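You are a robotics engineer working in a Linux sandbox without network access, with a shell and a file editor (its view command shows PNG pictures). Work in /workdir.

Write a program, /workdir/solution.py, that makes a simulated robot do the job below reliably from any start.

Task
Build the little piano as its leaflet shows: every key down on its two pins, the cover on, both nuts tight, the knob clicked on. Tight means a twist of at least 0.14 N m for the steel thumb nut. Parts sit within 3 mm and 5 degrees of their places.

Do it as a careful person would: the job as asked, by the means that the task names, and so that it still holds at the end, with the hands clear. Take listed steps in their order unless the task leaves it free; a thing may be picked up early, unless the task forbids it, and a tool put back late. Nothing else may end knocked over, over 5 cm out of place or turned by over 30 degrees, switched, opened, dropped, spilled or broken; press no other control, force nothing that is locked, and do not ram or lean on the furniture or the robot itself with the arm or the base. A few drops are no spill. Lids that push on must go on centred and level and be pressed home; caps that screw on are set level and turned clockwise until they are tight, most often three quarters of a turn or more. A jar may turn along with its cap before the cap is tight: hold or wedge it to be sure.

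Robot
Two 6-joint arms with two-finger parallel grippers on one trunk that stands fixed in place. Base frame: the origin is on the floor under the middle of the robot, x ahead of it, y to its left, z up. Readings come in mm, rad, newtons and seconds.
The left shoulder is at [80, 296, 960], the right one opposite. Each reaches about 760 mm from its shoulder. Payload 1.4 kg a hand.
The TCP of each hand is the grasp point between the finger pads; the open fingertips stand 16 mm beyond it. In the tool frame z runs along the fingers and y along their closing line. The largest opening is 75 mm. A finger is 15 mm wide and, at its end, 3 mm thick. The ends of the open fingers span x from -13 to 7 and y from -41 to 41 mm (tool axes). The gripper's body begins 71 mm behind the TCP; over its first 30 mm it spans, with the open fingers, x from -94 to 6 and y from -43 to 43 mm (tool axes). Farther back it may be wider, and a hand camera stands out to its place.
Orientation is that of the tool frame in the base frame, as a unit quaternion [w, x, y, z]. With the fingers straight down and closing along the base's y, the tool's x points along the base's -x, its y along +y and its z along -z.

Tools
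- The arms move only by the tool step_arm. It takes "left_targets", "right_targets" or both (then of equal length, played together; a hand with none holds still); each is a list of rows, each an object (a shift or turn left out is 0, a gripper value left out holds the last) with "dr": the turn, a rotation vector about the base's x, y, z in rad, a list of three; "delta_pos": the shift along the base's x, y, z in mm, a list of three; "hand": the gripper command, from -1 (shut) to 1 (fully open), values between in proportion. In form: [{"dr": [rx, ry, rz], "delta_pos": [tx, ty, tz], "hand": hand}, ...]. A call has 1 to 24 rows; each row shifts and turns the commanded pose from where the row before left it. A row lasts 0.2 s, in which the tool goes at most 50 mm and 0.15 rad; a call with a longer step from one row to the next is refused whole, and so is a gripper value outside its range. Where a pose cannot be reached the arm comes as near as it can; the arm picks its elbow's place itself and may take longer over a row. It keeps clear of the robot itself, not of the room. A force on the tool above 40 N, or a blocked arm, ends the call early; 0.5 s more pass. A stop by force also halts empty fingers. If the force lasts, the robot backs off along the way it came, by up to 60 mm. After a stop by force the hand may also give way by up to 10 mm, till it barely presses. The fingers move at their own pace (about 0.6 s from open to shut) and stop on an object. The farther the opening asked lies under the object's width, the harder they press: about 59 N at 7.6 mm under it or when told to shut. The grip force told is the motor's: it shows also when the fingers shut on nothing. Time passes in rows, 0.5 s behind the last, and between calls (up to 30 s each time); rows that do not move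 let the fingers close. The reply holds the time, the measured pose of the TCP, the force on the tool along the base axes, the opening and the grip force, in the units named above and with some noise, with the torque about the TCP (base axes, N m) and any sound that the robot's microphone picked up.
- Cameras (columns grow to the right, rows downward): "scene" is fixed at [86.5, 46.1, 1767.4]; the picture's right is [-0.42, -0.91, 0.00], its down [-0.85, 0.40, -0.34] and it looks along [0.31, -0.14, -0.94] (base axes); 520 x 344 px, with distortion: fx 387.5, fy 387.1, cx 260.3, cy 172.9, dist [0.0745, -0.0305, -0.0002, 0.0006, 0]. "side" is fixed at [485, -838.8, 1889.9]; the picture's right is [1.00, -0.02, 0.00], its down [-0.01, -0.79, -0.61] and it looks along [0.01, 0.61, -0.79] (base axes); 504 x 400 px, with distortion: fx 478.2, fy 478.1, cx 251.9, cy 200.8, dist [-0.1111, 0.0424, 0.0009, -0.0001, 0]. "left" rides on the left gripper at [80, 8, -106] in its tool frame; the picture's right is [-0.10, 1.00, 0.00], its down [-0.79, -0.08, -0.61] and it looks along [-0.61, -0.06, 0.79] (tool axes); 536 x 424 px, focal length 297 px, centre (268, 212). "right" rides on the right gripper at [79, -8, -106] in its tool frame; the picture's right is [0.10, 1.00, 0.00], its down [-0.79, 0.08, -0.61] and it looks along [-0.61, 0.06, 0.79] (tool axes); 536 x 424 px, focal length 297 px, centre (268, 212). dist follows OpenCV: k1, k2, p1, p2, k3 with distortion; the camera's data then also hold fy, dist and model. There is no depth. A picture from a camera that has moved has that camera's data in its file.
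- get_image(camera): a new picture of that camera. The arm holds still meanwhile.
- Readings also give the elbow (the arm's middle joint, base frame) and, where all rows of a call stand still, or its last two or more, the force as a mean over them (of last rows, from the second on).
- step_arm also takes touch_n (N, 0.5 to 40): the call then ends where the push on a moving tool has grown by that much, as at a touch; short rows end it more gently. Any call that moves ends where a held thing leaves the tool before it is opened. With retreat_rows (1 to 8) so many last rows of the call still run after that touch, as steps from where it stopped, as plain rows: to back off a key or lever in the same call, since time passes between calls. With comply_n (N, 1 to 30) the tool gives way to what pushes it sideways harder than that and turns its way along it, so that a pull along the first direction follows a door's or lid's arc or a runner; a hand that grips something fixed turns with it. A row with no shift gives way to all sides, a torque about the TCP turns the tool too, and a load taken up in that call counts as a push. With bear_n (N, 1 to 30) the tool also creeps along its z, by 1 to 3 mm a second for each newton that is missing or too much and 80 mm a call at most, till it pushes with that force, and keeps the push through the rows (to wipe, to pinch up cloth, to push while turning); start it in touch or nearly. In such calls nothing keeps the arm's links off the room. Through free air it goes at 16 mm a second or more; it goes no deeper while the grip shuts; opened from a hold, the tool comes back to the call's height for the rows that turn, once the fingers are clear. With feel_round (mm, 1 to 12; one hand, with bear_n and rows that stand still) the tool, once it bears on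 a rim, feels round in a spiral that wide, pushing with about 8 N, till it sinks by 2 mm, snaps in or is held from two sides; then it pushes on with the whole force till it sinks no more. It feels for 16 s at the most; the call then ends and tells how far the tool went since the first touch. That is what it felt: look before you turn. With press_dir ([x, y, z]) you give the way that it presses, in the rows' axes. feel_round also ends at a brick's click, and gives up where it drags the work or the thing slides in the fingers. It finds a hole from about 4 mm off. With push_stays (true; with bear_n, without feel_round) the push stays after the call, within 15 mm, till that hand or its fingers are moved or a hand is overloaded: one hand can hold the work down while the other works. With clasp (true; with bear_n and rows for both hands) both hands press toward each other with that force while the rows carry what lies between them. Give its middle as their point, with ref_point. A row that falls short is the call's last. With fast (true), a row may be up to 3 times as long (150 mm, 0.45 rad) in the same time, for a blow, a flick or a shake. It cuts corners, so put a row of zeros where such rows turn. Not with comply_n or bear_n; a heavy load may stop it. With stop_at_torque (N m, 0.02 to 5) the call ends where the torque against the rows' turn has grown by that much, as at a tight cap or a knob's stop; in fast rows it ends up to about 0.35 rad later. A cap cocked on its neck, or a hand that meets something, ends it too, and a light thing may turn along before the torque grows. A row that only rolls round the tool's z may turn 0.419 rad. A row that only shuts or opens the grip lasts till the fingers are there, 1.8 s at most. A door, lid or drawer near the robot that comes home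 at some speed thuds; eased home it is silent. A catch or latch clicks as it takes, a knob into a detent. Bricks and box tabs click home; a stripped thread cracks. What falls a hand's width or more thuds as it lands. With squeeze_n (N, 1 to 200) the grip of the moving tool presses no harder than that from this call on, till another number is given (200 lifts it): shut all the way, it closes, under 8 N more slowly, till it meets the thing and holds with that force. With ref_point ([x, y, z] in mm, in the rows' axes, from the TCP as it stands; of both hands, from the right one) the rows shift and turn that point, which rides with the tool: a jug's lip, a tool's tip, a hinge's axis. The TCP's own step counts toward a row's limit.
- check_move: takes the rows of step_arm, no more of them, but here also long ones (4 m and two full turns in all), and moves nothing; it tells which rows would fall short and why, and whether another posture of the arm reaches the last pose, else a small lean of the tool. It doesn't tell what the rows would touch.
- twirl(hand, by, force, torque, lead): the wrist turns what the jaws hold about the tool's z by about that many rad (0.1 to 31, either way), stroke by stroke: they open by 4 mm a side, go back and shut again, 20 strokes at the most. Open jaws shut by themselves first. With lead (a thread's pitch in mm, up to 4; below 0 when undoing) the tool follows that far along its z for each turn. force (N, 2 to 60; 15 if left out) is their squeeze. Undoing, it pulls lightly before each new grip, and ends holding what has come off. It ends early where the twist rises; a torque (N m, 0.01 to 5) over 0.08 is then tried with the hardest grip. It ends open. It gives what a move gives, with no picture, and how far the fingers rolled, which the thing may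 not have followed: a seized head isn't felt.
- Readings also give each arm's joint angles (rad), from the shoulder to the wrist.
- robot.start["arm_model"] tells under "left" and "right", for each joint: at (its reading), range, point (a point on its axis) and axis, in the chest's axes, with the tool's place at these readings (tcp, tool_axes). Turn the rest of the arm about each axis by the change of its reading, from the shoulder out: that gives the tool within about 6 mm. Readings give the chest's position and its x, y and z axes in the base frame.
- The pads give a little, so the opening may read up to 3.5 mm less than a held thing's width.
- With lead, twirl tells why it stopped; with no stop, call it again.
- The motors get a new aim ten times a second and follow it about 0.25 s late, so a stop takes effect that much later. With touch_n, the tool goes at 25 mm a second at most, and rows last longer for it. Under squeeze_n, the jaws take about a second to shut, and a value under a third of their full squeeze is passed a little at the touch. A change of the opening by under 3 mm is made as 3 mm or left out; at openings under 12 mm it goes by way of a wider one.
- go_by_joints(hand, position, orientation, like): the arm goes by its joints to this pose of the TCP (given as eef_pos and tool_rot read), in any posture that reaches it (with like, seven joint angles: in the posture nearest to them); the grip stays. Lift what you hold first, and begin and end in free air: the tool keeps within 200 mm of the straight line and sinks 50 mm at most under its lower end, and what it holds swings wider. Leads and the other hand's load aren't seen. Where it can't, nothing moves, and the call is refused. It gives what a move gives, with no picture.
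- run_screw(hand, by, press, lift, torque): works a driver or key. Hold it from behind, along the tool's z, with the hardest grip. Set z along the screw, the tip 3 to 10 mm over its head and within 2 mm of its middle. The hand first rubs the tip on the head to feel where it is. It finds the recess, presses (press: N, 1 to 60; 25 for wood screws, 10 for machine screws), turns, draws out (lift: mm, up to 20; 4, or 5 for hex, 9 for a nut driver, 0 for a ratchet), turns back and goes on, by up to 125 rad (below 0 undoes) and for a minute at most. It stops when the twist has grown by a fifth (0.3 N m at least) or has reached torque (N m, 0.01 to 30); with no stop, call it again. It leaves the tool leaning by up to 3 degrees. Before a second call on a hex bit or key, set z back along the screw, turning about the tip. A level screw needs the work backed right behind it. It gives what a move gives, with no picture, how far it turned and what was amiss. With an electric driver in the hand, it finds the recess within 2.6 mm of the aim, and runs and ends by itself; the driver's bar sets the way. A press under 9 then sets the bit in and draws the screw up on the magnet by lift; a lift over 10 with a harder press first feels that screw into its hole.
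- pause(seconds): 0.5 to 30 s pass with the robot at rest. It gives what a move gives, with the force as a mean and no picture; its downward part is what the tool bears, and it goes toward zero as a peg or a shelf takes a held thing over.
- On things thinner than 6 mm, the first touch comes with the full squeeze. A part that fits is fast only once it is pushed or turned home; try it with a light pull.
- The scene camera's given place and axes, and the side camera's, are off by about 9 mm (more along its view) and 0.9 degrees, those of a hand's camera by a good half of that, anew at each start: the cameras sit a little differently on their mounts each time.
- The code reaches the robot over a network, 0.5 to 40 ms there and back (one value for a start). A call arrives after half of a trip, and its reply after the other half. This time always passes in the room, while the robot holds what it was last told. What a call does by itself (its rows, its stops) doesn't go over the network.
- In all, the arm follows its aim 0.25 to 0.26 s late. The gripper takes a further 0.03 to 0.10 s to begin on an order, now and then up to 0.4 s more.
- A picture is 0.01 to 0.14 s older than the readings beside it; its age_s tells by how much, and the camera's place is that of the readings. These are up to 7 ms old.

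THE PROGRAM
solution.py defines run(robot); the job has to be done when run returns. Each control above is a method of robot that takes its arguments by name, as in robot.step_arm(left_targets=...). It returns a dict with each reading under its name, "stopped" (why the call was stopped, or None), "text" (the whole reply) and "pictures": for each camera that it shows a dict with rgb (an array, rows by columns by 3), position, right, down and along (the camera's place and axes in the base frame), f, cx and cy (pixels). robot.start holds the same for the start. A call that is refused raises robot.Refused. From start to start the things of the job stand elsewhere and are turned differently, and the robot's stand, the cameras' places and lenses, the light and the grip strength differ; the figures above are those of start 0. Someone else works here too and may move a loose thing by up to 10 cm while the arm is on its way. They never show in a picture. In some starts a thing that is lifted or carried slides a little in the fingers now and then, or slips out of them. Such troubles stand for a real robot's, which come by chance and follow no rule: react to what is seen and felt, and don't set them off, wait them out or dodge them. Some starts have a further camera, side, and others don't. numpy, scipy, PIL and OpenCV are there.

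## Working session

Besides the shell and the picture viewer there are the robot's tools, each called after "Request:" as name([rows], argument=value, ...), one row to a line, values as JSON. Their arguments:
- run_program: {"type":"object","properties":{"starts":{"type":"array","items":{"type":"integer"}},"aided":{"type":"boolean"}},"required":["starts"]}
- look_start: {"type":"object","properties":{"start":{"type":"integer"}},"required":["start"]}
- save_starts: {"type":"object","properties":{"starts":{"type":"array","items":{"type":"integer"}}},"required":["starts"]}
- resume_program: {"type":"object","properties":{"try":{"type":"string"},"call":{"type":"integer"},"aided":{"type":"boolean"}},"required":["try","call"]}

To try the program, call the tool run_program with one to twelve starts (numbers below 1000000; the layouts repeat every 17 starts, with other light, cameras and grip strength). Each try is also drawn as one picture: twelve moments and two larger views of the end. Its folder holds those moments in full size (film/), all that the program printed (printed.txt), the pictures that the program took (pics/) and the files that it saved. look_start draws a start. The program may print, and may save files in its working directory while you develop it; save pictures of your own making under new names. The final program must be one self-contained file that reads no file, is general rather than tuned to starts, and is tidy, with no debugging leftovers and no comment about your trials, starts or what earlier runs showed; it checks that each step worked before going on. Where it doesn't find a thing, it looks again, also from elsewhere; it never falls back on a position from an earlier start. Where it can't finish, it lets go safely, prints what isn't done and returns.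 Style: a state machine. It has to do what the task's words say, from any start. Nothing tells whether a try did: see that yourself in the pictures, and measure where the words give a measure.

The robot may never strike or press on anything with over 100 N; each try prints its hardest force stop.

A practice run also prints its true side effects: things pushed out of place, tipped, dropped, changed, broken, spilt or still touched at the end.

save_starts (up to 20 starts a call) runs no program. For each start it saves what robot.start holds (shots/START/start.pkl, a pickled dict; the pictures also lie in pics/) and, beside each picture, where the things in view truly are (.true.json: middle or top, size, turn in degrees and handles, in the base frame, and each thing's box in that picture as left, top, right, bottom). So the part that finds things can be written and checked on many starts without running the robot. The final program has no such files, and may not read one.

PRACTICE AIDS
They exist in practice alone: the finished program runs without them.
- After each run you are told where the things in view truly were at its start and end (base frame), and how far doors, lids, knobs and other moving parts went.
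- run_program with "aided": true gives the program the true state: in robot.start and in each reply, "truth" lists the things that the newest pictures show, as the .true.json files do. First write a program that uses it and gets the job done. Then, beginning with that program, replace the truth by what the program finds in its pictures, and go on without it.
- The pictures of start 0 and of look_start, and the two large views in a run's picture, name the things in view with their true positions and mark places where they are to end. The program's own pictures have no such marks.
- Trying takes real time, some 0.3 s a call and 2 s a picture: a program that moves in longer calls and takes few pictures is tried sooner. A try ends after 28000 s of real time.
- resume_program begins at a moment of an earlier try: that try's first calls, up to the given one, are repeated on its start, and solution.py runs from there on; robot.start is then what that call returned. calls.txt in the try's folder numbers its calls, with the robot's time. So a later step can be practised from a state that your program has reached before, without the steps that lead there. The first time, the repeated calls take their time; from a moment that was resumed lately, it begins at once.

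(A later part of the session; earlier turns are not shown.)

```bash
cd /workdir && cat src/a_geom.py src/b_shapes.py
```

```text
import copy
import enum
import itertools
import math
from collections import namedtuple

import cv2
import numpy as np
from scipy.spatial import ConvexHull
from scipy.spatial.transform import Rotation

# --------------------------------------------------------------------------
# Rigid motions (4 x 4 matrices, mm and rad)
# --------------------------------------------------------------------------
DEG = math.pi / 180
UP = np.array([0.0, 0.0, 1.0])
FINGERS_DOWN = np.diag([-1.0, 1.0, -1.0])


def turn(axis, angle):
    """Rotation matrices about axis 0, 1 or 2; angle may be an array."""
    c, s = np.cos(angle), np.sin(angle)
    i, j = (axis + 1) % 3, (axis + 2) % 3
    out = np.zeros(np.shape(c) + (3, 3))
    out[..., axis, axis] = 1
    out[..., i, i] = out[..., j, j] = c
    out[..., i, j], out[..., j, i] = -s, s
    return out


def rot_exp(vector):
    return cv2.Rodrigues(np.asarray(vector, float))[0]


def rot_log(matrix):
    return Rotation.from_matrix(matrix).as_rotvec()


def pose(position=(0, 0, 0), rotation=np.eye(3)):
    position, rotation = np.asarray(position, float), np.asarray(rotation)
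    out = np.zeros(np.broadcast_shapes(position.shape[:-1], rotation.shape[:-2]) + (4, 4))
    out[..., :3, :3], out[..., :3, 3], out[..., 3, 3] = rotation, position, 1
    return out


def flat_pose(x, y, z, yaw):
    return pose((x, y, z), turn(2, yaw))


def inv(t):
    rotation = np.swapaxes(t[..., :3, :3], -1, -2)
    return pose(-(rotation @ t[..., :3, 3:])[..., 0], rotation)


def carry(t, points):
    return np.asarray(points, float) @ t[:3, :3].T + t[:3, 3]


def shifted(t, offset):
    out = t.copy()
    out[..., :3, 3] += offset
    return out


def twist_pose(twist):
    return pose(twist[:3], rot_exp(twist[3:]))


def pose_twist(t):
    return np.r_[t[:3, 3], rot_log(t[:3, :3])]


def adjoint(t):
    """Carries twists (shift, turn) from the frame t to its parent frame."""
    out = np.zeros((6, 6))
    out[:3, :3] = out[3:, 3:] = t[:3, :3]
    out[:3, 3:] = np.cross(t[:3, 3], t[:3, :3].T).T
    return out


def yaw_of(t):
    return math.atan2(t[1, 0] - t[0, 1], t[0, 0] + t[1, 1])


def tilt_of(t):
    return math.acos(np.clip(t[2, 2], -1, 1))


def wrap(angle):
    return (angle + math.pi) % (2 * math.pi) - math.pi


def unit(v):
    return v / np.maximum(np.linalg.norm(v, axis=-1, keepdims=True), 1e-9)


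def tool_turn(yaw, pitch=0.0, roll=0.0):
    """Fingers down, closing across the heading yaw, their tips pitched ahead."""
    return turn(2, yaw) @ turn(0, roll) @ turn(1, -np.asarray(pitch)) @ FINGERS_DOWN


# --------------------------------------------------------------------------
# Arm kinematics: base turn, three pitch joints, wrist swing, tool roll
# --------------------------------------------------------------------------
class Kinematics:
    JOINTS = [0, 1, 3, 4, 5, 6]
    ZERO = np.array([0, 0, 1, 1, 1, 0]) * math.pi / 2
    AXES = (2, 1, 1, 1, 0, 2)

    def __init__(self, model, chest):
        """Derives the link lengths from the model by turning it to ZERO."""
        at, limits, points, axes = (np.array(model[key], float)[self.JOINTS]
                                    for key in ("at", "range", "point", "axis"))
        t, places, self.sign = pose(chest), [], np.ones(6)
        for i, axis in enumerate(unit(axes)):
            places.append(carry(t, points[i]))
            self.sign[i] = np.sign((t[:3, :3] @ axis)[self.AXES[i]])
            rotation = rot_exp(axis * (self.ZERO[i] - at[i]))
            t = t @ pose(points[i] - rotation @ points[i], rotation)
        tcp = carry(t, model["tcp"])
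        self.base = np.r_[places[0][:2], places[1][2]]
        wrist = np.r_[places[5][:2], places[4][2]]
        chain = [self.base, places[1], places[2], places[3], wrist, wrist, tcp]
        self.links = np.diff(chain, axis=0) * [1, 0, 1]
        self.limits = np.sort((limits - self.ZERO[:, None]) * self.sign[:, None], axis=1)
        self.straight = -math.atan2(self.links[2, 0], self.links[2, 2])
        self.limits[2, 0] = max(self.limits[2, 0], self.straight + 0.25)

    def from_reading(self, angles):
        return (np.array(angles)[self.JOINTS] - self.ZERO) * self.sign

    def frames(self, q):
        """The six joints' frames and the tool's pose; q may be a stack."""
        q = np.asarray(q, float)
        place, rotation, out = self.base, np.eye(3), []
        for i in range(6):
            rotation = rotation @ turn(self.AXES[i], q[..., i])
            out.append(pose(place, rotation))
            place = place + rotation @ self.links[i]
        return out + [pose(place, rotation @ FINGERS_DOWN)]

    def forward(self, q):
        return self.frames(q)[-1]

    def jacobian(self, q):
        frames = self.frames(q)
        axes = np.array([f[:3, k] for f, k in zip(frames, self.AXES)])
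        arms = frames[6][:3, 3] - np.array([f[:3, 3] for f in frames[:6]])
        return np.vstack([np.cross(axes, arms).T, axes.T])

    def inverse(self, t):
        """Joint angles for tool poses; the elbow is straight for those out of reach."""
        rotation = t[..., :3, :3] @ FINGERS_DOWN
        wrist = t[..., :3, 3] - rotation @ self.links[5] - self.base
        heading = np.arctan2(wrist[..., 1], wrist[..., 0])
        local = turn(2, -heading) @ rotation
        pitch = np.arctan2(local[..., 0, 2], local[..., 2, 2])
        swing = -np.arcsin(np.clip(local[..., 1, 2], -1, 1))
        roll = np.arctan2(local[..., 1, 0], local[..., 1, 1])
        drop = -self.links[3, 2]
        x = np.hypot(wrist[..., 0], wrist[..., 1]) - self.links[0, 0] + drop * np.sin(pitch)
        z = wrist[..., 2] + drop * np.cos(pitch)
        upper, fore = np.linalg.norm(self.links[1:3], axis=1)
        cosine = (x * x + z * z - upper ** 2 - fore ** 2) / (2 * upper * fore)
        bend = np.arccos(np.clip(cosine, -1, 1))
        shoulder = np.arctan2(x, z) - np.arctan2(fore * np.sin(bend), upper + fore * np.cos(bend))
        elbow = bend + self.straight
        return np.stack([heading, shoulder, elbow, pitch - shoulder - elbow, swing, roll], -1)

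    def room(self, q):
        """How far (rad) the joints stay from their limits and from a straight elbow."""
        return np.minimum(q - self.limits[:, 0], self.limits[:, 1] - q).min(-1)


# --------------------------------------------------------------------------
# The kit. Every frame has its origin on the thing's underside; x runs from
# the low to the high notes, y from the keys' fronts to their tails.
# --------------------------------------------------------------------------
TABLE = 740.0
BOARD = 13.8
CHEEK = 25.4
PITCH = 21.0
PIN_ROW = 100.0
PIN_TOP = 31.8
TOWER = 37.9
STUD_TOP = 53.0
STUDS = ((-96.0, 104.0), (96.0, 104.0))
SHAFT = (-104.0, 25.0)
SHAFT_TOP = 34.5
WHITE_X = [(i - 3.5) * PITCH for i in range(8)]
BLACK_X = [(i - 3) * PITCH for i in (0, 1, 3, 4, 5)]
NOWHERE = np.zeros(3)

# How a face stands out from what lies beyond its edge.
BRIGHT, DARK, ANY, RED = range(4)


class Shape:
    """A rigid thing as the boxes that it fills and as samples of its edges.

    An edge runs with its face on the left. It shows while that face is turned to
    the eye and the face behind it, if one is given, is turned away.
    """

    def __init__(self, name, boxes, tints=(), turns=True):
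        self.name, self.tints, self.turns = name, tints, turns
        self.boxes = np.array(boxes, float).reshape(-1, 2, 3)
        self.samples, self.holes = np.zeros((0, 15)), []

    def add(self, points, tangents, contrast, facing, backing=NOWHERE, radius=0.0):
        columns = [np.broadcast_to(c, (len(points), 3)) for c in (points, tangents, facing, backing)]
        group = self.samples[-1, 14] + 1 if len(self.samples) else 0
        extra = np.tile([radius, contrast, group], (len(points), 1))
        self.samples = np.vstack([self.samples, np.hstack(columns + [extra])])

    def edge(self, a, b, contrast, facing=NOWHERE, backing=NOWHERE, radius=0.0):
        a, b = np.array(a, float), np.array(b, float)
        length = np.linalg.norm(b - a)
        trim = min(1.5, 0.3 * length)
        steps = np.linspace(trim, length - trim, max(2, round(1.5 * math.sqrt(length))))
        self.add(a + steps[:, None] * unit(b - a), unit(b - a), contrast, facing, backing, radius)

    def face(self, outline, z, contrast):
        for a, b in zip(outline, np.roll(outline, -1, 0)):
            self.edge((*a, z), (*b, z), contrast, UP)

    def walls(self, outline, z0, z1, contrast, radius=0.0, rim=False):
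        """The foot of each wall, its upright outlines and, with rim, its top outline."""
        corners = np.c_[outline, np.zeros(len(outline))]
        ends = np.roll(corners, -1, 0)
        normals = unit(np.cross(ends - corners, UP))
        for i, (a, b, normal) in enumerate(zip(corners, ends, normals)):
            self.edge(a + z0 * UP, b + z0 * UP, contrast, normal, radius=radius)
            after = normals[(i + 1) % len(normals)]
            if np.cross(normal, after)[2] > 0:
                self.edge(b + z0 * UP, b + z1 * UP, contrast, normal, after, radius)
                self.edge(b + z1 * UP, b + z0 * UP, contrast, after, normal, radius)
            if rim:
                self.edge(a + z1 * UP, b + z1 * UP, contrast, UP, normal, radius)

    def ring(self, centre, radius, contrast, count=10, part="top"):
        """A circle: a whole top, only its far half, or the near half of a foot."""
        out = turn(2, (np.arange(count) + 0.5) * 2 * math.pi / count)[:, :, 0]
        self.add(centre + radius * out, np.cross(UP, out), contrast,
                 out if part == "foot" else UP, out if part == "far" else NOWHERE)

    def hole(self, centre, radius, count=8, contrast=DARK):
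        self.ring(centre, radius, contrast, count)
        self.holes.append(self.samples[-1, 14])

    def post(self, centre, radius, z0, z1, contrast):
        self.edge((*centre, z0), (*centre, z1), contrast, radius=radius)
        self.edge((*centre, z1), (*centre, z0), contrast, radius=radius)

    def outline(self, margin=0.0):
        (x0, y0, _), (x1, y1, _) = self.boxes[:, 0].min(0), self.boxes[:, 1].max(0)
        return np.c_[rectangle(x0 - margin, x1 + margin, y0 - margin, y1 + margin), np.zeros(4)]

    def rim(self, step=8.0):
        """Points all round its outline, a little over its underside."""
        corners = self.outline() + 3 * UP
        return np.vstack([np.linspace(a, b, math.ceil(np.linalg.norm(b - a) / step), endpoint=False)
                          for a, b in zip(corners, np.roll(corners, -1, 0))])

    @property
    def height(self):
        return self.boxes[:, 1, 2].max()

    @property
    def middle(self):
        return self.outline().mean(0)


def rectangle(x0, x1, y0, y1):
    return np.array([(x0, y0), (x1, y0), (x1, y1), (x0, y1)], float)


def white_key(name, left, right):
    """A key whose tail spans left..right; the origin lies between its two holes."""
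    outline = [(-10, -100), (10, -100)]
    outline += [(10, -63.5), (right, -63.5)] if right < 10 else []
    outline += [(right, 20), (left, 20)]
    outline += [(left, -63.5), (-10, -63.5)] if left > -10 else []
    shape = Shape(name, [(-10, -100, 0, 10, -63.5, 12), (left, -100, 0, right, 20, 12)],
                  [("light", (0, y, 12)) for y in (-40, -90, -65, -22, 0)])
    shape.face(outline, 12, BRIGHT)
    shape.walls(outline, 0, 12, BRIGHT)
    for y in (-12, 12):
        shape.hole((0, y, 12), 1.6)
    return shape


def black_key():
    shape = Shape("black key", [(-5.1, -63, 0, 5.1, 20, 12), (-4.5, -59, 0, 4.5, -23.7, 20.6)],
                  [("shade", (0, y, 8)) for y in (-21.5, -55, -38, -4, 13)])
    shape.walls(rectangle(-5.1, 5.1, -62.8, 20), 0, 12, DARK)
    for a, b in itertools.pairwise([(5.3, -23), (5.3, 20.1), (-5.3, 20.1), (-5.3, -23)]):
        shape.edge((*a, 12), (*b, 12), ANY, UP)
    shape.face(rectangle(-4.3, 4.3, -58.4, -24.1), 20.6, ANY)
    for y in (-12, 12):
        shape.hole((0, y, 12.1), 1.55, 12)
    return shape


def key_cover():
    shape = Shape("cover", [(-107, -25, 11, 107, 25, 14), (-84, -20, 0, 84, 10, 11)],
                  [("yellow", (x, -16, 14)) for x in (0, -60, 60, -30, 30)])
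    shape.face(rectangle(-75, 75, -18.7, -13.3), 14.2, BRIGHT)
    shape.face(rectangle(-107, 107, -25, 25), 13.85, ANY)
    for x, _ in STUDS:
        shape.hole((x, 0, 13.9), 3.3, 12)
    return shape


def thumb_nut():
    shape = Shape("nut", [(-10.5, -10.5, 0, 10.5, 10.5, 15)],
                  [("spot", (0, 0, 15))] + [("steel", (x, y, 15)) for x, y in rectangle(-5, 5, -5, 5)], False)
    shape.hole((0, 0, 15), 2.8, 16)
    shape.ring((0, 0, 14.5), 10.2, ANY, 20, "far")
    shape.ring((0, 0, 0.3), 10.4, ANY, 16, "foot")
    shape.post((0, 0), 10.3, 1, 14, ANY)
    return shape


def volume_knob():
    shape = Shape("knob", [(-11, -11, 0, 11, 11, 17)], [("cream", (0, 0, 17))], False)
    shape.ring((0, 0, 17), 10.65, BRIGHT, 24)
    shape.ring((0, 0, 0), 11, BRIGHT, 20, "foot")
    shape.post((0, 0), 11, 0, 10, BRIGHT)
    return shape


def piano_case():
    shape = Shape("case", [(-122, -6, 0, 108, 128, BOARD), (-122, 122.7, 0, 108, 128, TOWER),
                           (-122, -6, 0, -85.2, 128, CHEEK), (85.2, -6, 0, 108, 128, CHEEK),
                           (-122, 78, 0, -85.2, 128, TOWER), (85.2, 78, 0, 108, 128, TOWER)],
                  [("red", (-104, 50, CHEEK)), ("green", (-7, 61, BOARD)), ("red", (97, 40, CHEEK)),
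                   ("red", (-104, 5, CHEEK)), ("red", (97, 5, CHEEK)), ("red", (0, 125, TOWER))])
    left, right, front, back, inner, low, high = -120.95, 106.95, -4.9, 126.8, 86.2, CHEEK - 1, TOWER - 1
    shape.walls(rectangle(left, right, front, back), 4.2, low, RED, 1.0)
    for a, b, z in (((left, 77), (left, front), low), ((left, front), (-inner, front), low),
                    ((-inner, front), (-inner, 77), low), ((-inner, 79), (-inner, 122), high),
                    ((inner, 122), (inner, 79), high), ((inner, 77), (inner, front), low),
                    ((inner, front), (right, front), low), ((right, front), (right, 77), low),
                    ((right, 79), (right, back), high), ((right, back), (left, back), high),
                    ((left, back), (left, 79), high), ((-85, 123.7), (85, 123.7), high),
                    ((-85, front), (85, front), BOARD - 1)):
        a, b = np.array((*a, z), float), np.array((*b, z), float)
        shape.edge(a, b, RED, UP, unit(np.cross(b - a, UP)), 1.0)
    shape.face(rectangle(-84.1, 84.1, -1, 120.8)[::-1], BOARD, RED)
    for x in WHITE_X:
        shape.ring((x, 25.6, BOARD), 4.34, RED, 8)
    for x in BLACK_X:
        shape.ring((x, 47.9, BOARD), 3.6, RED, 8)
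    return shape


def leaflet():
    """The sheet, with its drawings, leans back from its foot over a flight of boxes."""
    lean = pose((0, 0, 2), turn(0, 60 * DEG))
    shape = Shape("leaflet", [(-212, 0.58 * z, z - 13, 212, 170, z) for z in range(13, 261, 13)],
                  [("pale", carry(lean, (x, y, 0))) for x, y in ((75, 150), (-60, 165), (-185, 40))])
    drawing = np.array([(-178.5, 206), (-105, 186.5), (-88.5, 226), (-163.5, 241.5)])
    outlines = [drawing + shift for shift in ((0, 0), (134, 0), (268, 0), (0, -87), (134, -87), (268, -87))]
    outlines += [[(-57, 38.5), (38, 12), (57.5, 64), (-36, 87.5)], rectangle(76, 193.5, 11, 79)]
    for outline, contrast in [(rectangle(-210, 210, 0, 297), BRIGHT)] + [(o, DARK) for o in outlines]:
        corners = carry(lean, np.c_[outline, np.zeros(4)])
        for a, b in zip(corners, np.roll(corners, -1, 0)):
            shape.edge(a, b, contrast, lean[:3, 2])
    return shape


LEAFLET = leaflet()
CASE, BLACK, COVER, NUT, KNOB = piano_case(), black_key(), key_cover(), thumb_nut(), volume_knob()
KEY_C = white_key("white key C/F", -10, 4.5)
KEY_D = white_key("white key D/G/A", -4.5, 4.5)
KEY_E = white_key("white key E/B", -4.5, 10)
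KEY_TOP = white_key("top white key", -10, 10)
WHITES = (KEY_C, KEY_D, KEY_E, KEY_TOP)

# A finger's outline in the tool frame, y counted from its pad: the back edge from the
# body to the tip, then the outer ridge back to the body.
FINGER = np.array([(-70, 3.2, -58), (-45, 1.8, -30.4), (-7.15, -0.37, 11.7), (5.8, 0, 13.35),
                   (5.8, 2.7, 13.35), (5.6, 7.58, -13.3), (5.9, 24.35, -54.5), (6, 25, -70)])


def finger_outlines(width):
    return [(FINGER + (0, width / 2, 0)) * (1, side, 1) for side in (1, -1)]


def finger_shape(width):
    shape = Shape("fingers", [])
    for outline in finger_outlines(width):
        for a, b in zip(outline[1:6], outline[2:7]):
            shape.edge(a, b, ANY)
    return shape
```

```bash
cd /workdir && cat src/c_vision.py src/d_belief.py
```

```text
# --------------------------------------------------------------------------
# Seeing: shapes are laid over a picture and moved till their edges fit it
# --------------------------------------------------------------------------
Fit = namedtuple("Fit", "pose root target support holes seen")
DIRECTIONS = 16


def camera_pose(picture):
    axes = np.array([picture[key] for key in ("right", "down", "along")], float).T
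    return pose(picture["position"], Rotation.from_matrix(axes).as_matrix())


def behind_boxes(points, eye, boxes, margin):
    """Which points the boxes, grown by the margin, hide from the eye."""
    if not len(boxes):
        return np.zeros(len(points), bool)
    ray = (eye - points)[:, None]
    ray = np.where(np.abs(ray) < 1e-9, 1e-9, ray)
    a = (boxes[:, 0] - margin - points[:, None]) / ray
    b = (boxes[:, 1] + margin - points[:, None]) / ray
    enter, leave = np.minimum(a, b).max(2), np.maximum(a, b).min(2)
    return ((leave > np.maximum(enter, 0)) & (enter < 1)).any(1)


class Lens:
    """A pinhole camera and the pixels that its gripper leaves free."""

    def __init__(self, picture):
        self.focal = picture["f"]
        self.centre = np.array([picture["cx"], picture["cy"]]) - 0.5
        self.free = np.zeros(picture["rgb"].shape[:2], np.uint8)
        self.free[4:-4, 4:-4] = 1

    def project(self, points):
        return points[..., :2] / np.maximum(points[..., 2:], 1.0) * self.focal + self.centre

    def pixels(self, uv):
        height, width = self.free.shape
        uv = (uv + 0.5).astype(int)
        return np.clip(uv[..., 1], 0, height - 1), np.clip(uv[..., 0], 0, width - 1)

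    def shows(self, points):
        return self.free[self.pixels(self.project(points))] > 0

    def mask_gripper(self, mount, width, margin=2, fingers=True):
        outlines = [np.array([(7, y, z) for y, z in ((-90, -59), (90, -59), (90, -120), (-90, -120))])]
        outlines += finger_outlines(width) if fingers else []
        mask = np.zeros_like(self.free)
        for outline in outlines:
            uv = self.project(carry(inv(mount), outline))
            cv2.fillPoly(mask, [np.round(uv).astype(np.int32)], 1)
        disc = cv2.getStructuringElement(cv2.MORPH_ELLIPSE, (2 * margin + 1,) * 2)
        self.free = self.free & (1 - cv2.dilate(mask, disc))


class View(Lens):
    """A picture, freed of distortion, with its edge maps and tints."""

    def __init__(self, picture):
        super().__init__(picture)
        rgb = picture["rgb"]
        if picture.get("dist") is not None:
            matrix = np.diag([self.focal, self.focal, 1.0])
            matrix[:2, 2] = self.centre
            given = matrix.copy()
            given[1, 1] = picture.get("fy", self.focal)
            source = cv2.initUndistortRectifyMap(given, np.array(picture["dist"], float), None, matrix,
                                                 rgb.shape[1::-1], cv2.CV_32FC1)
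            rgb = cv2.remap(rgb, *source, cv2.INTER_CUBIC)
            self.free = self.free & cv2.remap(self.free, *source, cv2.INTER_NEAREST)
        self.rgb = rgb.astype(np.float32)
        planes = [self.rgb.mean(2), self.rgb[..., 0] - self.rgb[..., 1]]
        self.planes = [cv2.GaussianBlur(plane, (0, 0), 0.6) for plane in planes]
        self.faint = [2.5 + 0.02 * cv2.blur(planes[0], (5, 5)), np.full_like(planes[1], 5.0)]
        self.maps, self.tints = {}, None

    def edge_maps(self, reach):
        """For each contrast and direction, how strong an edge lies within reach of a pixel."""
        if reach not in self.maps:
            if reach:
                size = (2 * reach + 1,) * 2
                self.maps[reach] = np.array([cv2.blur(cv2.dilate(m, np.ones(size, np.uint8)), size)
                                             for m in self.edge_maps(0)])
            else:
                light, red = map(self.directed_edges, self.planes, self.faint)
                self.maps[0] = np.concatenate([light, np.maximum(light[:8], light[8:]), red])
        return self.maps[reach]

    @staticmethod
    def directed_edges(plane, faint):
        plane = cv2.GaussianBlur(plane, (0, 0), 0.6)
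        size, angle = cv2.cartToPolar(*(cv2.Sobel(plane, -1, *d, scale=1 / 8) for d in ((1, 0), (0, 1))))
        strength = (255 * size ** 2 / (size ** 2 + faint ** 2)).astype(np.uint8)
        angle = (angle * (256 / (2 * math.pi))).astype(np.int32).astype(np.uint8)
        return np.array([strength * (angle - np.uint8((16 * k - 13) % 256) < 26)
                         for k in range(DIRECTIONS)])

    def edge_strength(self, reach, uv, normal, contrast):
        k = np.round(np.arctan2(normal[..., 1], normal[..., 0]) * DIRECTIONS / (2 * math.pi)).astype(int)
        layer = np.choose(contrast, [k % 16, (k + 8) % 16, 16 + k % 8, 24 + k % 16])
        return self.edge_maps(reach)[(layer, *self.pixels(uv))] / 255

    def nearest_edges(self, uv, normal, contrast, reach):
        """Along each normal: the distance to the best edge within reach, and its strength."""
        steps = np.arange(-reach - 1, reach + 1.01, 0.25)
        grid = (uv[:, None, None] + steps[:, None, None] * normal[:, None, None]
                + np.array([-1, 0, 1])[:, None] * (normal[:, ::-1] * (1, -1))[:, None, None])
        grid = grid.reshape(len(uv), -1, 2).astype(np.float32)
        light, red = (cv2.remap(plane, grid, None, cv2.INTER_CUBIC).reshape(len(uv), -1, 3).mean(2)
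                      for plane in self.planes)
        profile = np.where(contrast[:, None] == RED, red, light)
        slope = (profile[:, 6:] - profile[:, :-6]) / 1.5
        slope = np.choose(contrast[:, None], [slope, -slope, np.abs(slope), slope])
        a, b, c, steps = slope[:, :-2], slope[:, 1:-1], slope[:, 2:], steps[4:-4]
        peaks = np.where((b >= a) & (b > c), np.maximum(b, 0), 0)
        best = np.arange(len(uv)), (peaks / (1 + (steps / (0.6 * reach)) ** 2)).argmax(1)
        between = 0.5 * (a - c)[best] / np.minimum((a - 2 * b + c)[best], -1e-6)
        faint = np.where(contrast == RED, *(f[self.pixels(uv)] for f in self.faint[::-1]))
        strength = peaks[best] ** 2 / (peaks[best] ** 2 + faint ** 2)
        return steps[best[1]] + 0.25 * np.clip(between, -1, 1), strength

    def tint(self, name):
        if self.tints is None:
            r, g, b = cv2.split(cv2.GaussianBlur(self.rgb, (0, 0), 0.8) + 5)
            light = (r + g + b) / 3
            small = np.where(self.free, light, np.median(light[self.free > 0]))[::4, ::4]
            around = cv2.medianBlur(np.clip(small, 1, 255).astype(np.uint8), 31)
            around = cv2.resize(around, light.shape[::-1])
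            self.tints = {"light": (light > 1.15 * around) & (np.abs(r - b) < 0.25 * light),
                          "shade": light < 0.92 * around,
                          "spot": light < 0.8 * cv2.medianBlur(np.clip(light, 0, 255).astype(np.uint8), 15),
                          "steel": light > 0.62 * around, "wood": r > 1.22 * b,
                          "cream": (light > 1.1 * around) & (r > 1.04 * b) & (r < 1.6 * b),
                          "yellow": (np.minimum(r, g) > 1.3 * b) & (light > around),
                          "pale": cv2.blur(light, (7, 7)) > 0.85 * np.median(small),
                          "red": r > 1.35 * g, "green": g > 1.15 * r}
        return self.tints[name]

    def trace(self, samples, poses):
        """Where the samples lie for one or many poses in the camera frame."""
        rotation = np.swapaxes(poses[..., :3, :3], -1, -2)
        points = samples[:, :3] @ rotation + poses[..., None, :3, 3]
        tangents, facing, backing = (samples[:, k:k + 3] @ rotation for k in (3, 6, 9))
        to_eye = -unit(points)
        shown = ((facing * to_eye).sum(-1) >= 0.1 * samples[:, 6:9].any(1)) & ((backing * to_eye).sum(-1) <= 0)
        outward = np.cross(tangents, to_eye)
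        shown &= (outward ** 2).sum(-1) > 0.04
        points = points + samples[:, 12:13] * unit(outward)
        return points, -unit(outward[..., :2]), shown

    def visible(self, shape, at, others):
        """The samples that show at this pose, and their share of those that might."""
        points, _, shown = self.trace(shape.samples, at)
        shown &= ~behind_boxes(carry(inv(at), points), inv(at)[:3, 3], shape.boxes, -0.7)
        possible = shown.sum()
        shown &= self.shows(points)
        for other, place in others:
            shown[shown] = ~behind_boxes(carry(inv(place), points[shown]), inv(place)[:3, 3], other.boxes, 0.7)
        return shape.samples[shown], shown.sum() / max(possible, 1)

    def linearise(self, samples, at):
        """Pixels, their normals and how the pixels move with a twist of the shape."""
        points, normal, _ = self.trace(samples, at)
        lens = np.zeros((len(points), 2, 3))
        lens[:, 0, 0] = lens[:, 1, 1] = 1
        lens[:, :, 2] = -points[:, :2] / points[:, 2:]
        shift = (self.focal / points[:, 2, None, None] * lens) @ at[:3, :3]
        motion = np.concatenate([shift, np.cross(samples[:, None, :3], shift)], 2)
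        return self.project(points), normal, motion, self.focal / points[:, 2]

    def search(self, shape, guess, spread, others):
        """The pose within the spread (a twist covariance) whose edges meet most in the picture."""
        rng, root = np.random.default_rng(0), np.linalg.cholesky(spread + 1e-12 * np.eye(6))
        cloud, best, jitter = None, np.zeros(6), None
        for reach in (12, 6, 3, 1):
            samples, _ = self.visible(shape, guess @ twist_pose(root @ best), others)
            if len(samples) < 8:
                break
            samples = samples[::1 + len(samples) // 160]
            uv, normal, motion, _ = self.linearise(samples, guess @ twist_pose(root @ best))
            motion = motion @ root
            stiffness = np.einsum("nik,nil->kl", motion, motion) / len(uv)
            if cloud is None and reach > 1 and np.trace(stiffness) < 2 * reach ** 2:
                continue
            for _ in range(2):
                noise = rng.standard_normal((1000, 6))
                cloud = noise if cloud is None else np.repeat(cloud, 25, 0) + noise @ jitter.T
                moved = uv + np.einsum("nik,mk->mni", motion, cloud - best, optimize=True)
                score = self.edge_strength(reach, moved, normal, samples[:, 13].astype(int)).mean(1)
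                cloud = cloud[np.argsort(0.004 * (cloud ** 2).sum(1) - score)[:40]]
                jitter = np.linalg.cholesky(np.linalg.inv(4 * np.eye(6) + 3 * stiffness / reach ** 2))
            best = cloud[0]
        return guess @ twist_pose(root @ best)

    def fit(self, shape, guess, spread, others=()):
        """Fits a shape near its guessed pose; None if too little of it shows.

        The picture holds the twist d away from the fitted pose to root @ d = target.
        """
        at, prior = self.search(shape, guess, spread, others), np.linalg.inv(spread + 1e-12 * np.eye(6))
        for step, reach in enumerate((3.5, 2.5, 2.0, 2.0)):
            if step % 2 == 0:
                samples, seen = self.visible(shape, at, others)
            if len(samples) < 8:
                return None
            uv, normal, motion, scale = self.linearise(samples, at)
            gap, strength = self.nearest_edges(uv, normal, samples[:, 13].astype(int), reach)
            rows = np.einsum("ni,nik->nk", normal, motion)
            offset, twist = pose_twist(inv(guess) @ at), np.zeros(6)
            for _ in range(4):
                miss = gap - rows @ twist
                weight = strength / (1 + (miss / (0.25 * reach)) ** 2) / (0.4 ** 2 + (0.2 * scale) ** 2)
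                information = rows.T @ (weight[:, None] * rows)
                twist = np.linalg.solve(information + prior, rows.T @ (weight * gap) - prior @ offset)
            at = at @ twist_pose(twist)
        miss = gap - rows @ twist
        basis, root = np.linalg.qr(np.sqrt(weight)[:, None] * rows)
        support = strength / (1 + (miss / (0.7 + 0.25 * scale)) ** 4)
        holes = support[np.isin(samples[:, 14], shape.holes)]
        return Fit(at, root, basis.T @ (np.sqrt(weight) * miss), support.mean(),
                   holes.mean() if len(holes) > 4 else 0.5, seen)

    def propose(self, shape, camera, spots, reach=3, allowed=None):
        """Scores the shape lying flat with its first tinted point at each spot, any way round."""
        (tint, anchor), to_camera = shape.tints[0], inv(camera)
        points = carry(to_camera, np.c_[spots, np.full(len(spots), TABLE + anchor[2])])
        spots = spots[self.shows(points) & self.tint(tint)[self.pixels(self.project(points))]]
        turns = turn(2, np.arange(0, 360, 4 if shape.turns else 360) * DEG)
        rotation = np.tile(turns, (len(spots), 1, 1))
        places = np.repeat(np.c_[spots, np.full(len(spots), TABLE + anchor[2])], len(turns), 0)
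        places = places - rotation @ np.array(anchor, float)
        faults = np.zeros(len(places), int)
        for tint, point in shape.tints[1:]:
            points = carry(to_camera, places + rotation @ np.array(point, float))
            faults += ~self.tint(tint)[self.pixels(self.project(points))] & self.shows(points)
            keep = faults <= 2 * (shape is CASE)
            rotation, places, faults = rotation[keep], places[keep], faults[keep]
        poses = pose(places, rotation)
        poses = poses[allowed(poses)] if allowed else poses
        for count, samples in ((1500, shape.samples[::1 + len(shape.samples) // 40]), (300, shape.samples)):
            scores = [np.zeros(0)]
            for first in range(0, len(poses), 2000):
                points, normal, shown = self.trace(samples, to_camera @ poses[first:first + 2000])
                seen = shown & self.shows(points)
                strength = self.edge_strength(reach, self.project(points), normal, samples[:, 13].astype(int))
                scores.append((strength * seen).sum(1) / (0.7 * seen.sum(1) + 0.3 * shown.sum(1) + 1))
            scores = np.concatenate(scores)
            order = np.argsort(-scores)[:count]
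            poses, scores = poses[order], scores[order]
        return poses, scores

    def locate(self, shape, camera, spots, load=(), facing=None):
        """The pose of one large thing that bears a load of parts, or that faces a point; or None."""
        def faces(poses):
            local = inv(poses) @ np.r_[facing, 1]
            return (np.abs(local[:, 0]) < 300) & (local[:, 1] < -40) & (inv(poses)[:, 1, 3] < -300)

        poses, _ = self.propose(shape, camera, spots, 2, None if facing is None else faces)
        spread = spread_of((8, 8, 5), (0.01, 0.01, 0.06))
        fits = [self.fit(shape, at, spread, [(part, at @ seat) for part, seat in load])
                for at in inv(camera) @ poses[:48:4]]
        fit = max((f for f in fits if f), key=lambda f: f.support * min(f.seen + 0.3, 1), default=None)
        if fit and fit.support > 0.45:
            at = camera @ fit.pose
            return flat_pose(*at[:2, 3], TABLE, yaw_of(at))
        return None

    def candidates(self, shapes, camera, spread, others, tries):
        """Fits of the shapes lying on the table, the best first, with their poses there.

        spread is the camera's twist covariance in the base frame.
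        """
        spots = table_spots(camera[:2, 3], 450, 3.0 if shapes[0].turns else 1.5)
        proposals = [(score, shape, at) for shape in shapes for at, score in zip(*self.propose(shape, camera, spots))]
        tried, found = [], []
        for score, shape, at in sorted(proposals, key=lambda p: -p[0]):
            if score < 0.35 or len(tried) >= tries:
                break
            middle = carry(at, shape.middle)
            if any(shape is s and np.linalg.norm(middle - m) < 14 and at[:2, 0] @ x > 0.9 for s, m, x in tried):
                continue
            if any(covers(s, camera @ place, middle, 2) for s, place in others):
                continue
            tried.append((shape, middle, at[:2, 0]))
            to_part = adjoint(inv(at))
            doubt = to_part @ spread @ to_part.T + flat_spread(shape, 3, 3 * DEG)
            fit = self.fit(shape, inv(camera) @ at, doubt, others)
            if fit:
                found.append((shape, fit))
        return sorted(found, key=lambda f: -merit(f[1]))


def trust(fit):
    """The share of edges that were met; clear holes make up for faint edges."""
    return fit.support + 0.4 * max(fit.holes - max(fit.support, 0.6), 0)


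def merit(fit):
    return fit.support + 0.15 * fit.holes + 0.1 * fit.seen


def table_spots(centre, reach, step):
    line = np.arange(-reach, reach, step)
    return np.stack(np.meshgrid(line, line), -1).reshape(-1, 2) + centre


def covers(shape, at, point, margin):
    local = carry(inv(at), point + UP)
    low, high = shape.boxes[:, 0] - margin, shape.boxes[:, 1] + margin
    return ((local > low) & (local < high)).all(1).any()


def flat_spread(shape, shift, angle):
    """The twist covariance of a thing that slides and turns about its middle on the table."""
    about = adjoint(pose(shape.middle))
    return about @ spread_of((shift, shift, 0.2), (0.002, 0.002, angle * shape.turns + 1e-4)) @ about.T


# --------------------------------------------------------------------------
# One Kalman filter holds the arms' true build and the things' places
# --------------------------------------------------------------------------
class Belief:
    def __init__(self):
        self.mean, self.cov = np.zeros(0), np.zeros((0, 0))
        self.first_mean, self.first_sigma = np.zeros(0), np.zeros(0)

    def allot(self, sigma, mean=0.0):
        """Adds unknowns and returns their indices."""
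        index = len(self.mean) + np.arange(len(sigma))
        mean = np.broadcast_to(mean, len(sigma))
        self.mean, self.first_mean = np.r_[self.mean, mean], np.r_[self.first_mean, mean]
        self.first_sigma = np.r_[self.first_sigma, sigma]
        self.cov = np.pad(self.cov, (0, len(sigma)))
        self.cov[index, index] = np.square(sigma)
        return index

    def fade(self, index, kept):
        """Lets unknowns of zero mean drift, keeping only a share of what is known."""
        self.mean[index] *= kept
        self.cov[index] *= kept
        self.cov[:, index] *= kept
        self.cov[index, index] += (1 - kept ** 2) * self.first_sigma[index] ** 2

    def surprise(self, rows, gap):
        return gap @ np.linalg.solve(rows @ self.cov @ rows.T + np.eye(len(gap)), gap)

    def absorb(self, rows, gap):
        """Takes in readings of unit noise; a surprising one counts for less."""
        noise = max(1.0, self.surprise(rows, gap) / 20) ** 2
        shared = rows @ self.cov
        gain = np.linalg.solve(shared @ rows.T + noise * np.eye(len(gap)), shared).T
        self.mean = self.mean + gain @ gap
        self.cov = self.cov - gain @ shared
        self.cov = (self.cov + self.cov.T) / 2


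# Joint readings, and on which side of its play each joint rests (-1..1).
Stance = namedtuple("Stance", "q play")


class ArmModel:
    """Where the tool and the camera truly are for given joint readings."""

    def __init__(self, belief, start, side):
        self.belief = belief
        self.kinematics = Kinematics(start["arm_model"][side], start["chest position"])
        self.given_mount = inv(read_pose(start, side)) @ camera_pose(start["pictures"][side])
        self.offset = belief.allot([3.5 * DEG] * 6)
        self.footing = belief.allot([10, 10, 10, 1.5 * DEG, 1.5 * DEG, 0.1 * DEG])
        self.mounting = belief.allot([4.5] * 3 + [0.55 * DEG] * 3)
        self.play = belief.allot(np.array([8, 3, 3, 4, 8, 8]) * 0.01 * DEG,
                                 np.array([13, 0, 0, 0, 6, 6]) * 0.01 * DEG)
        self.sag = belief.allot([0.5 * DEG] * 3)
        self.slop = belief.allot([0.08 * DEG, 0.06 * DEG, 0.06 * DEG] + [0.12 * DEG] * 3)
        self.pictured = Stance(np.zeros(6), np.zeros(6))

    def mount(self):
        return self.given_mount @ twist_pose(self.belief.mean[self.mounting])

    def base(self):
        at = self.kinematics.base
        return pose(at) @ twist_pose(self.belief.mean[self.footing]) @ pose(-at)

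    def kept(self, q):
        """How much of the slop that the last picture showed still holds at q."""
        return np.exp(-np.linalg.norm(q - self.pictured.q, axis=-1, keepdims=True) / 0.3)

    def levers(self, q):
        frames = self.kinematics.frames(q)
        reach = [np.linalg.norm(f[..., :2, 3] - self.kinematics.base[:2], axis=-1) for f in frames]
        return np.stack([(reach[5] + reach[6]) / 2 - reach[i] for i in (1, 2, 3)], -1) / 400

    def deviation(self, q, play):
        x = self.belief.mean
        out = x[self.offset] - x[self.play] * play + x[self.slop] * self.kept(q)
        out[..., 1:4] += x[self.sag] * self.levers(q)
        return out

    def tool(self, stance):
        return self.base() @ self.kinematics.forward(stance.q + self.deviation(*stance))

    def angles_for(self, tool, play=0.0):
        """The readings that bring the tool to true poses, and the room that they leave."""
        true = self.kinematics.inverse(inv(self.base()) @ tool)
        q = true - self.deviation(true - self.belief.mean[self.offset], play)
        return q, np.minimum(self.kinematics.room(q), true[..., 2] - self.kinematics.straight - 0.15)

    def camera_motion(self, stance):
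        """The camera's twist in the base frame for a change of each unknown."""
        frames = self.base() @ np.array(self.kinematics.frames(stance.q + self.deviation(*stance)))
        screws = np.array([adjoint(f)[:, 3 + k] for f, k in zip(frames, Kinematics.AXES)]).T
        out = np.zeros((6, len(self.belief.mean)))
        out[:, self.offset] = out[:, self.slop] = screws
        out[:, self.play] = -screws * stance.play
        out[:, self.sag] = screws[:, 1:4] * self.levers(stance.q)
        out[:, self.footing] = adjoint(self.base() @ pose(self.kinematics.base))
        out[:, self.mounting] = adjoint(frames[6] @ self.mount())
        return out

    def begin_picture(self, stance):
        moved = np.abs(stance.q - self.pictured.q).max() > 0.0012
        self.belief.fade(self.slop, self.kept(stance.q)[0] * (0.8 if moved else 0.99))
        self.pictured = stance


def read_pose(reply, side):
    w, x, y, z = reply[side + "_tool_rot"]
    return pose(reply[side + "_eef_pos"], Rotation.from_quat([x, y, z, w]).as_matrix())


class Thing:
    """A part of the kit. It lies on the table, is held by an arm or sits on the case."""

    def __init__(self, belief, shape, at, sigma=(30, 30, 0.3)):
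        self.belief, self.shape = belief, shape
        self.holder = self.grip = self.carrier = self.seat = None
        self.index = belief.allot(sigma, (*at[:2, 3], yaw_of(at)))
        self.sightings = self.misses = 0

    @property
    def pose(self):
        if self.holder:
            return self.holder.tool @ self.grip
        if self.carrier:
            return self.carrier.pose @ self.seat
        x, y, yaw = self.belief.mean[self.index]
        return flat_pose(x, y, TABLE, yaw)

    @property
    def middle(self):
        return carry(self.pose, self.shape.middle)

    @property
    def loose(self):
        return not (self.holder or self.carrier)

    def motion(self):
        """Its twist in the base frame for a change of each unknown."""
        if self.carrier:
            return self.carrier.motion()
        out = np.zeros((6, len(self.belief.mean)))
        out[:, self.index] = adjoint(pose(self.pose[:3, 3]))[:, [0, 1, 5]]
        return out

    def doubt(self, shift, angle):
        """Allows for the thing having been moved by about so much."""
        self.belief.cov[self.index, self.index] += np.square([shift, shift, angle])

    def lay(self, at, shift, angle):
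        self.holder = self.carrier = None
        self.belief.fade(self.index, 0.0)
        self.belief.mean[self.index] = *at[:2, 3], yaw_of(at)
        self.belief.cov[self.index, self.index] = np.square([shift, shift, angle])


def sighting_rows(model, stance, thing):
    """Where the camera should see the thing, and how that twists with each unknown."""
    at = thing.pose
    rows = adjoint(inv(at)) @ (thing.motion() - model.camera_motion(stance))
    return inv(model.tool(stance) @ model.mount()) @ at, rows


def sighting_equation(model, stance, thing, fit):
    """A fit of a thing (of the fingers, for None) as a reading for the filter."""
    if thing is None:
        expected, rows = inv(model.mount()), np.zeros((6, len(model.belief.mean)))
        rows[:, model.mounting] = -adjoint(model.mount())
        wobble = spread_of(0.3, 0.25 * DEG)
    else:
        expected, rows = sighting_rows(model, stance, thing)
        wobble = spread_of(0.04, 0.03 * DEG) if thing.shape is CASE else spread_of(0.3, 0.35 * DEG)
    noise = np.linalg.cholesky(np.eye(6) + fit.root @ wobble @ fit.root.T)
    gap = fit.target - fit.root @ pose_twist(inv(fit.pose) @ expected)
    return np.linalg.solve(noise, fit.root @ rows), np.linalg.solve(noise, gap)


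def spread_of(shift, angle):
    return np.diag(np.r_[np.broadcast_to(shift, 3), np.broadcast_to(angle, 3)] ** 2.0)


def replay(belief, shots):
    """Runs the filter over the shots again, linearised about its present mean."""
    about, equations = belief.mean.copy(), []
    for model, stance, sightings in shots:
        about[model.slop] = 0
    belief.mean = about.copy()
    for model, stance, sightings in shots:
        equations.append([sighting_equation(model, stance, *s) for s in sightings])
    belief.mean, belief.cov = belief.first_mean.copy(), np.diag(belief.first_sigma ** 2)
    for (model, stance, _), shot in zip(shots, equations):
        model.begin_picture(stance)
        for rows, gap in shot:
            belief.absorb(rows, gap - rows @ (belief.mean - about))
```

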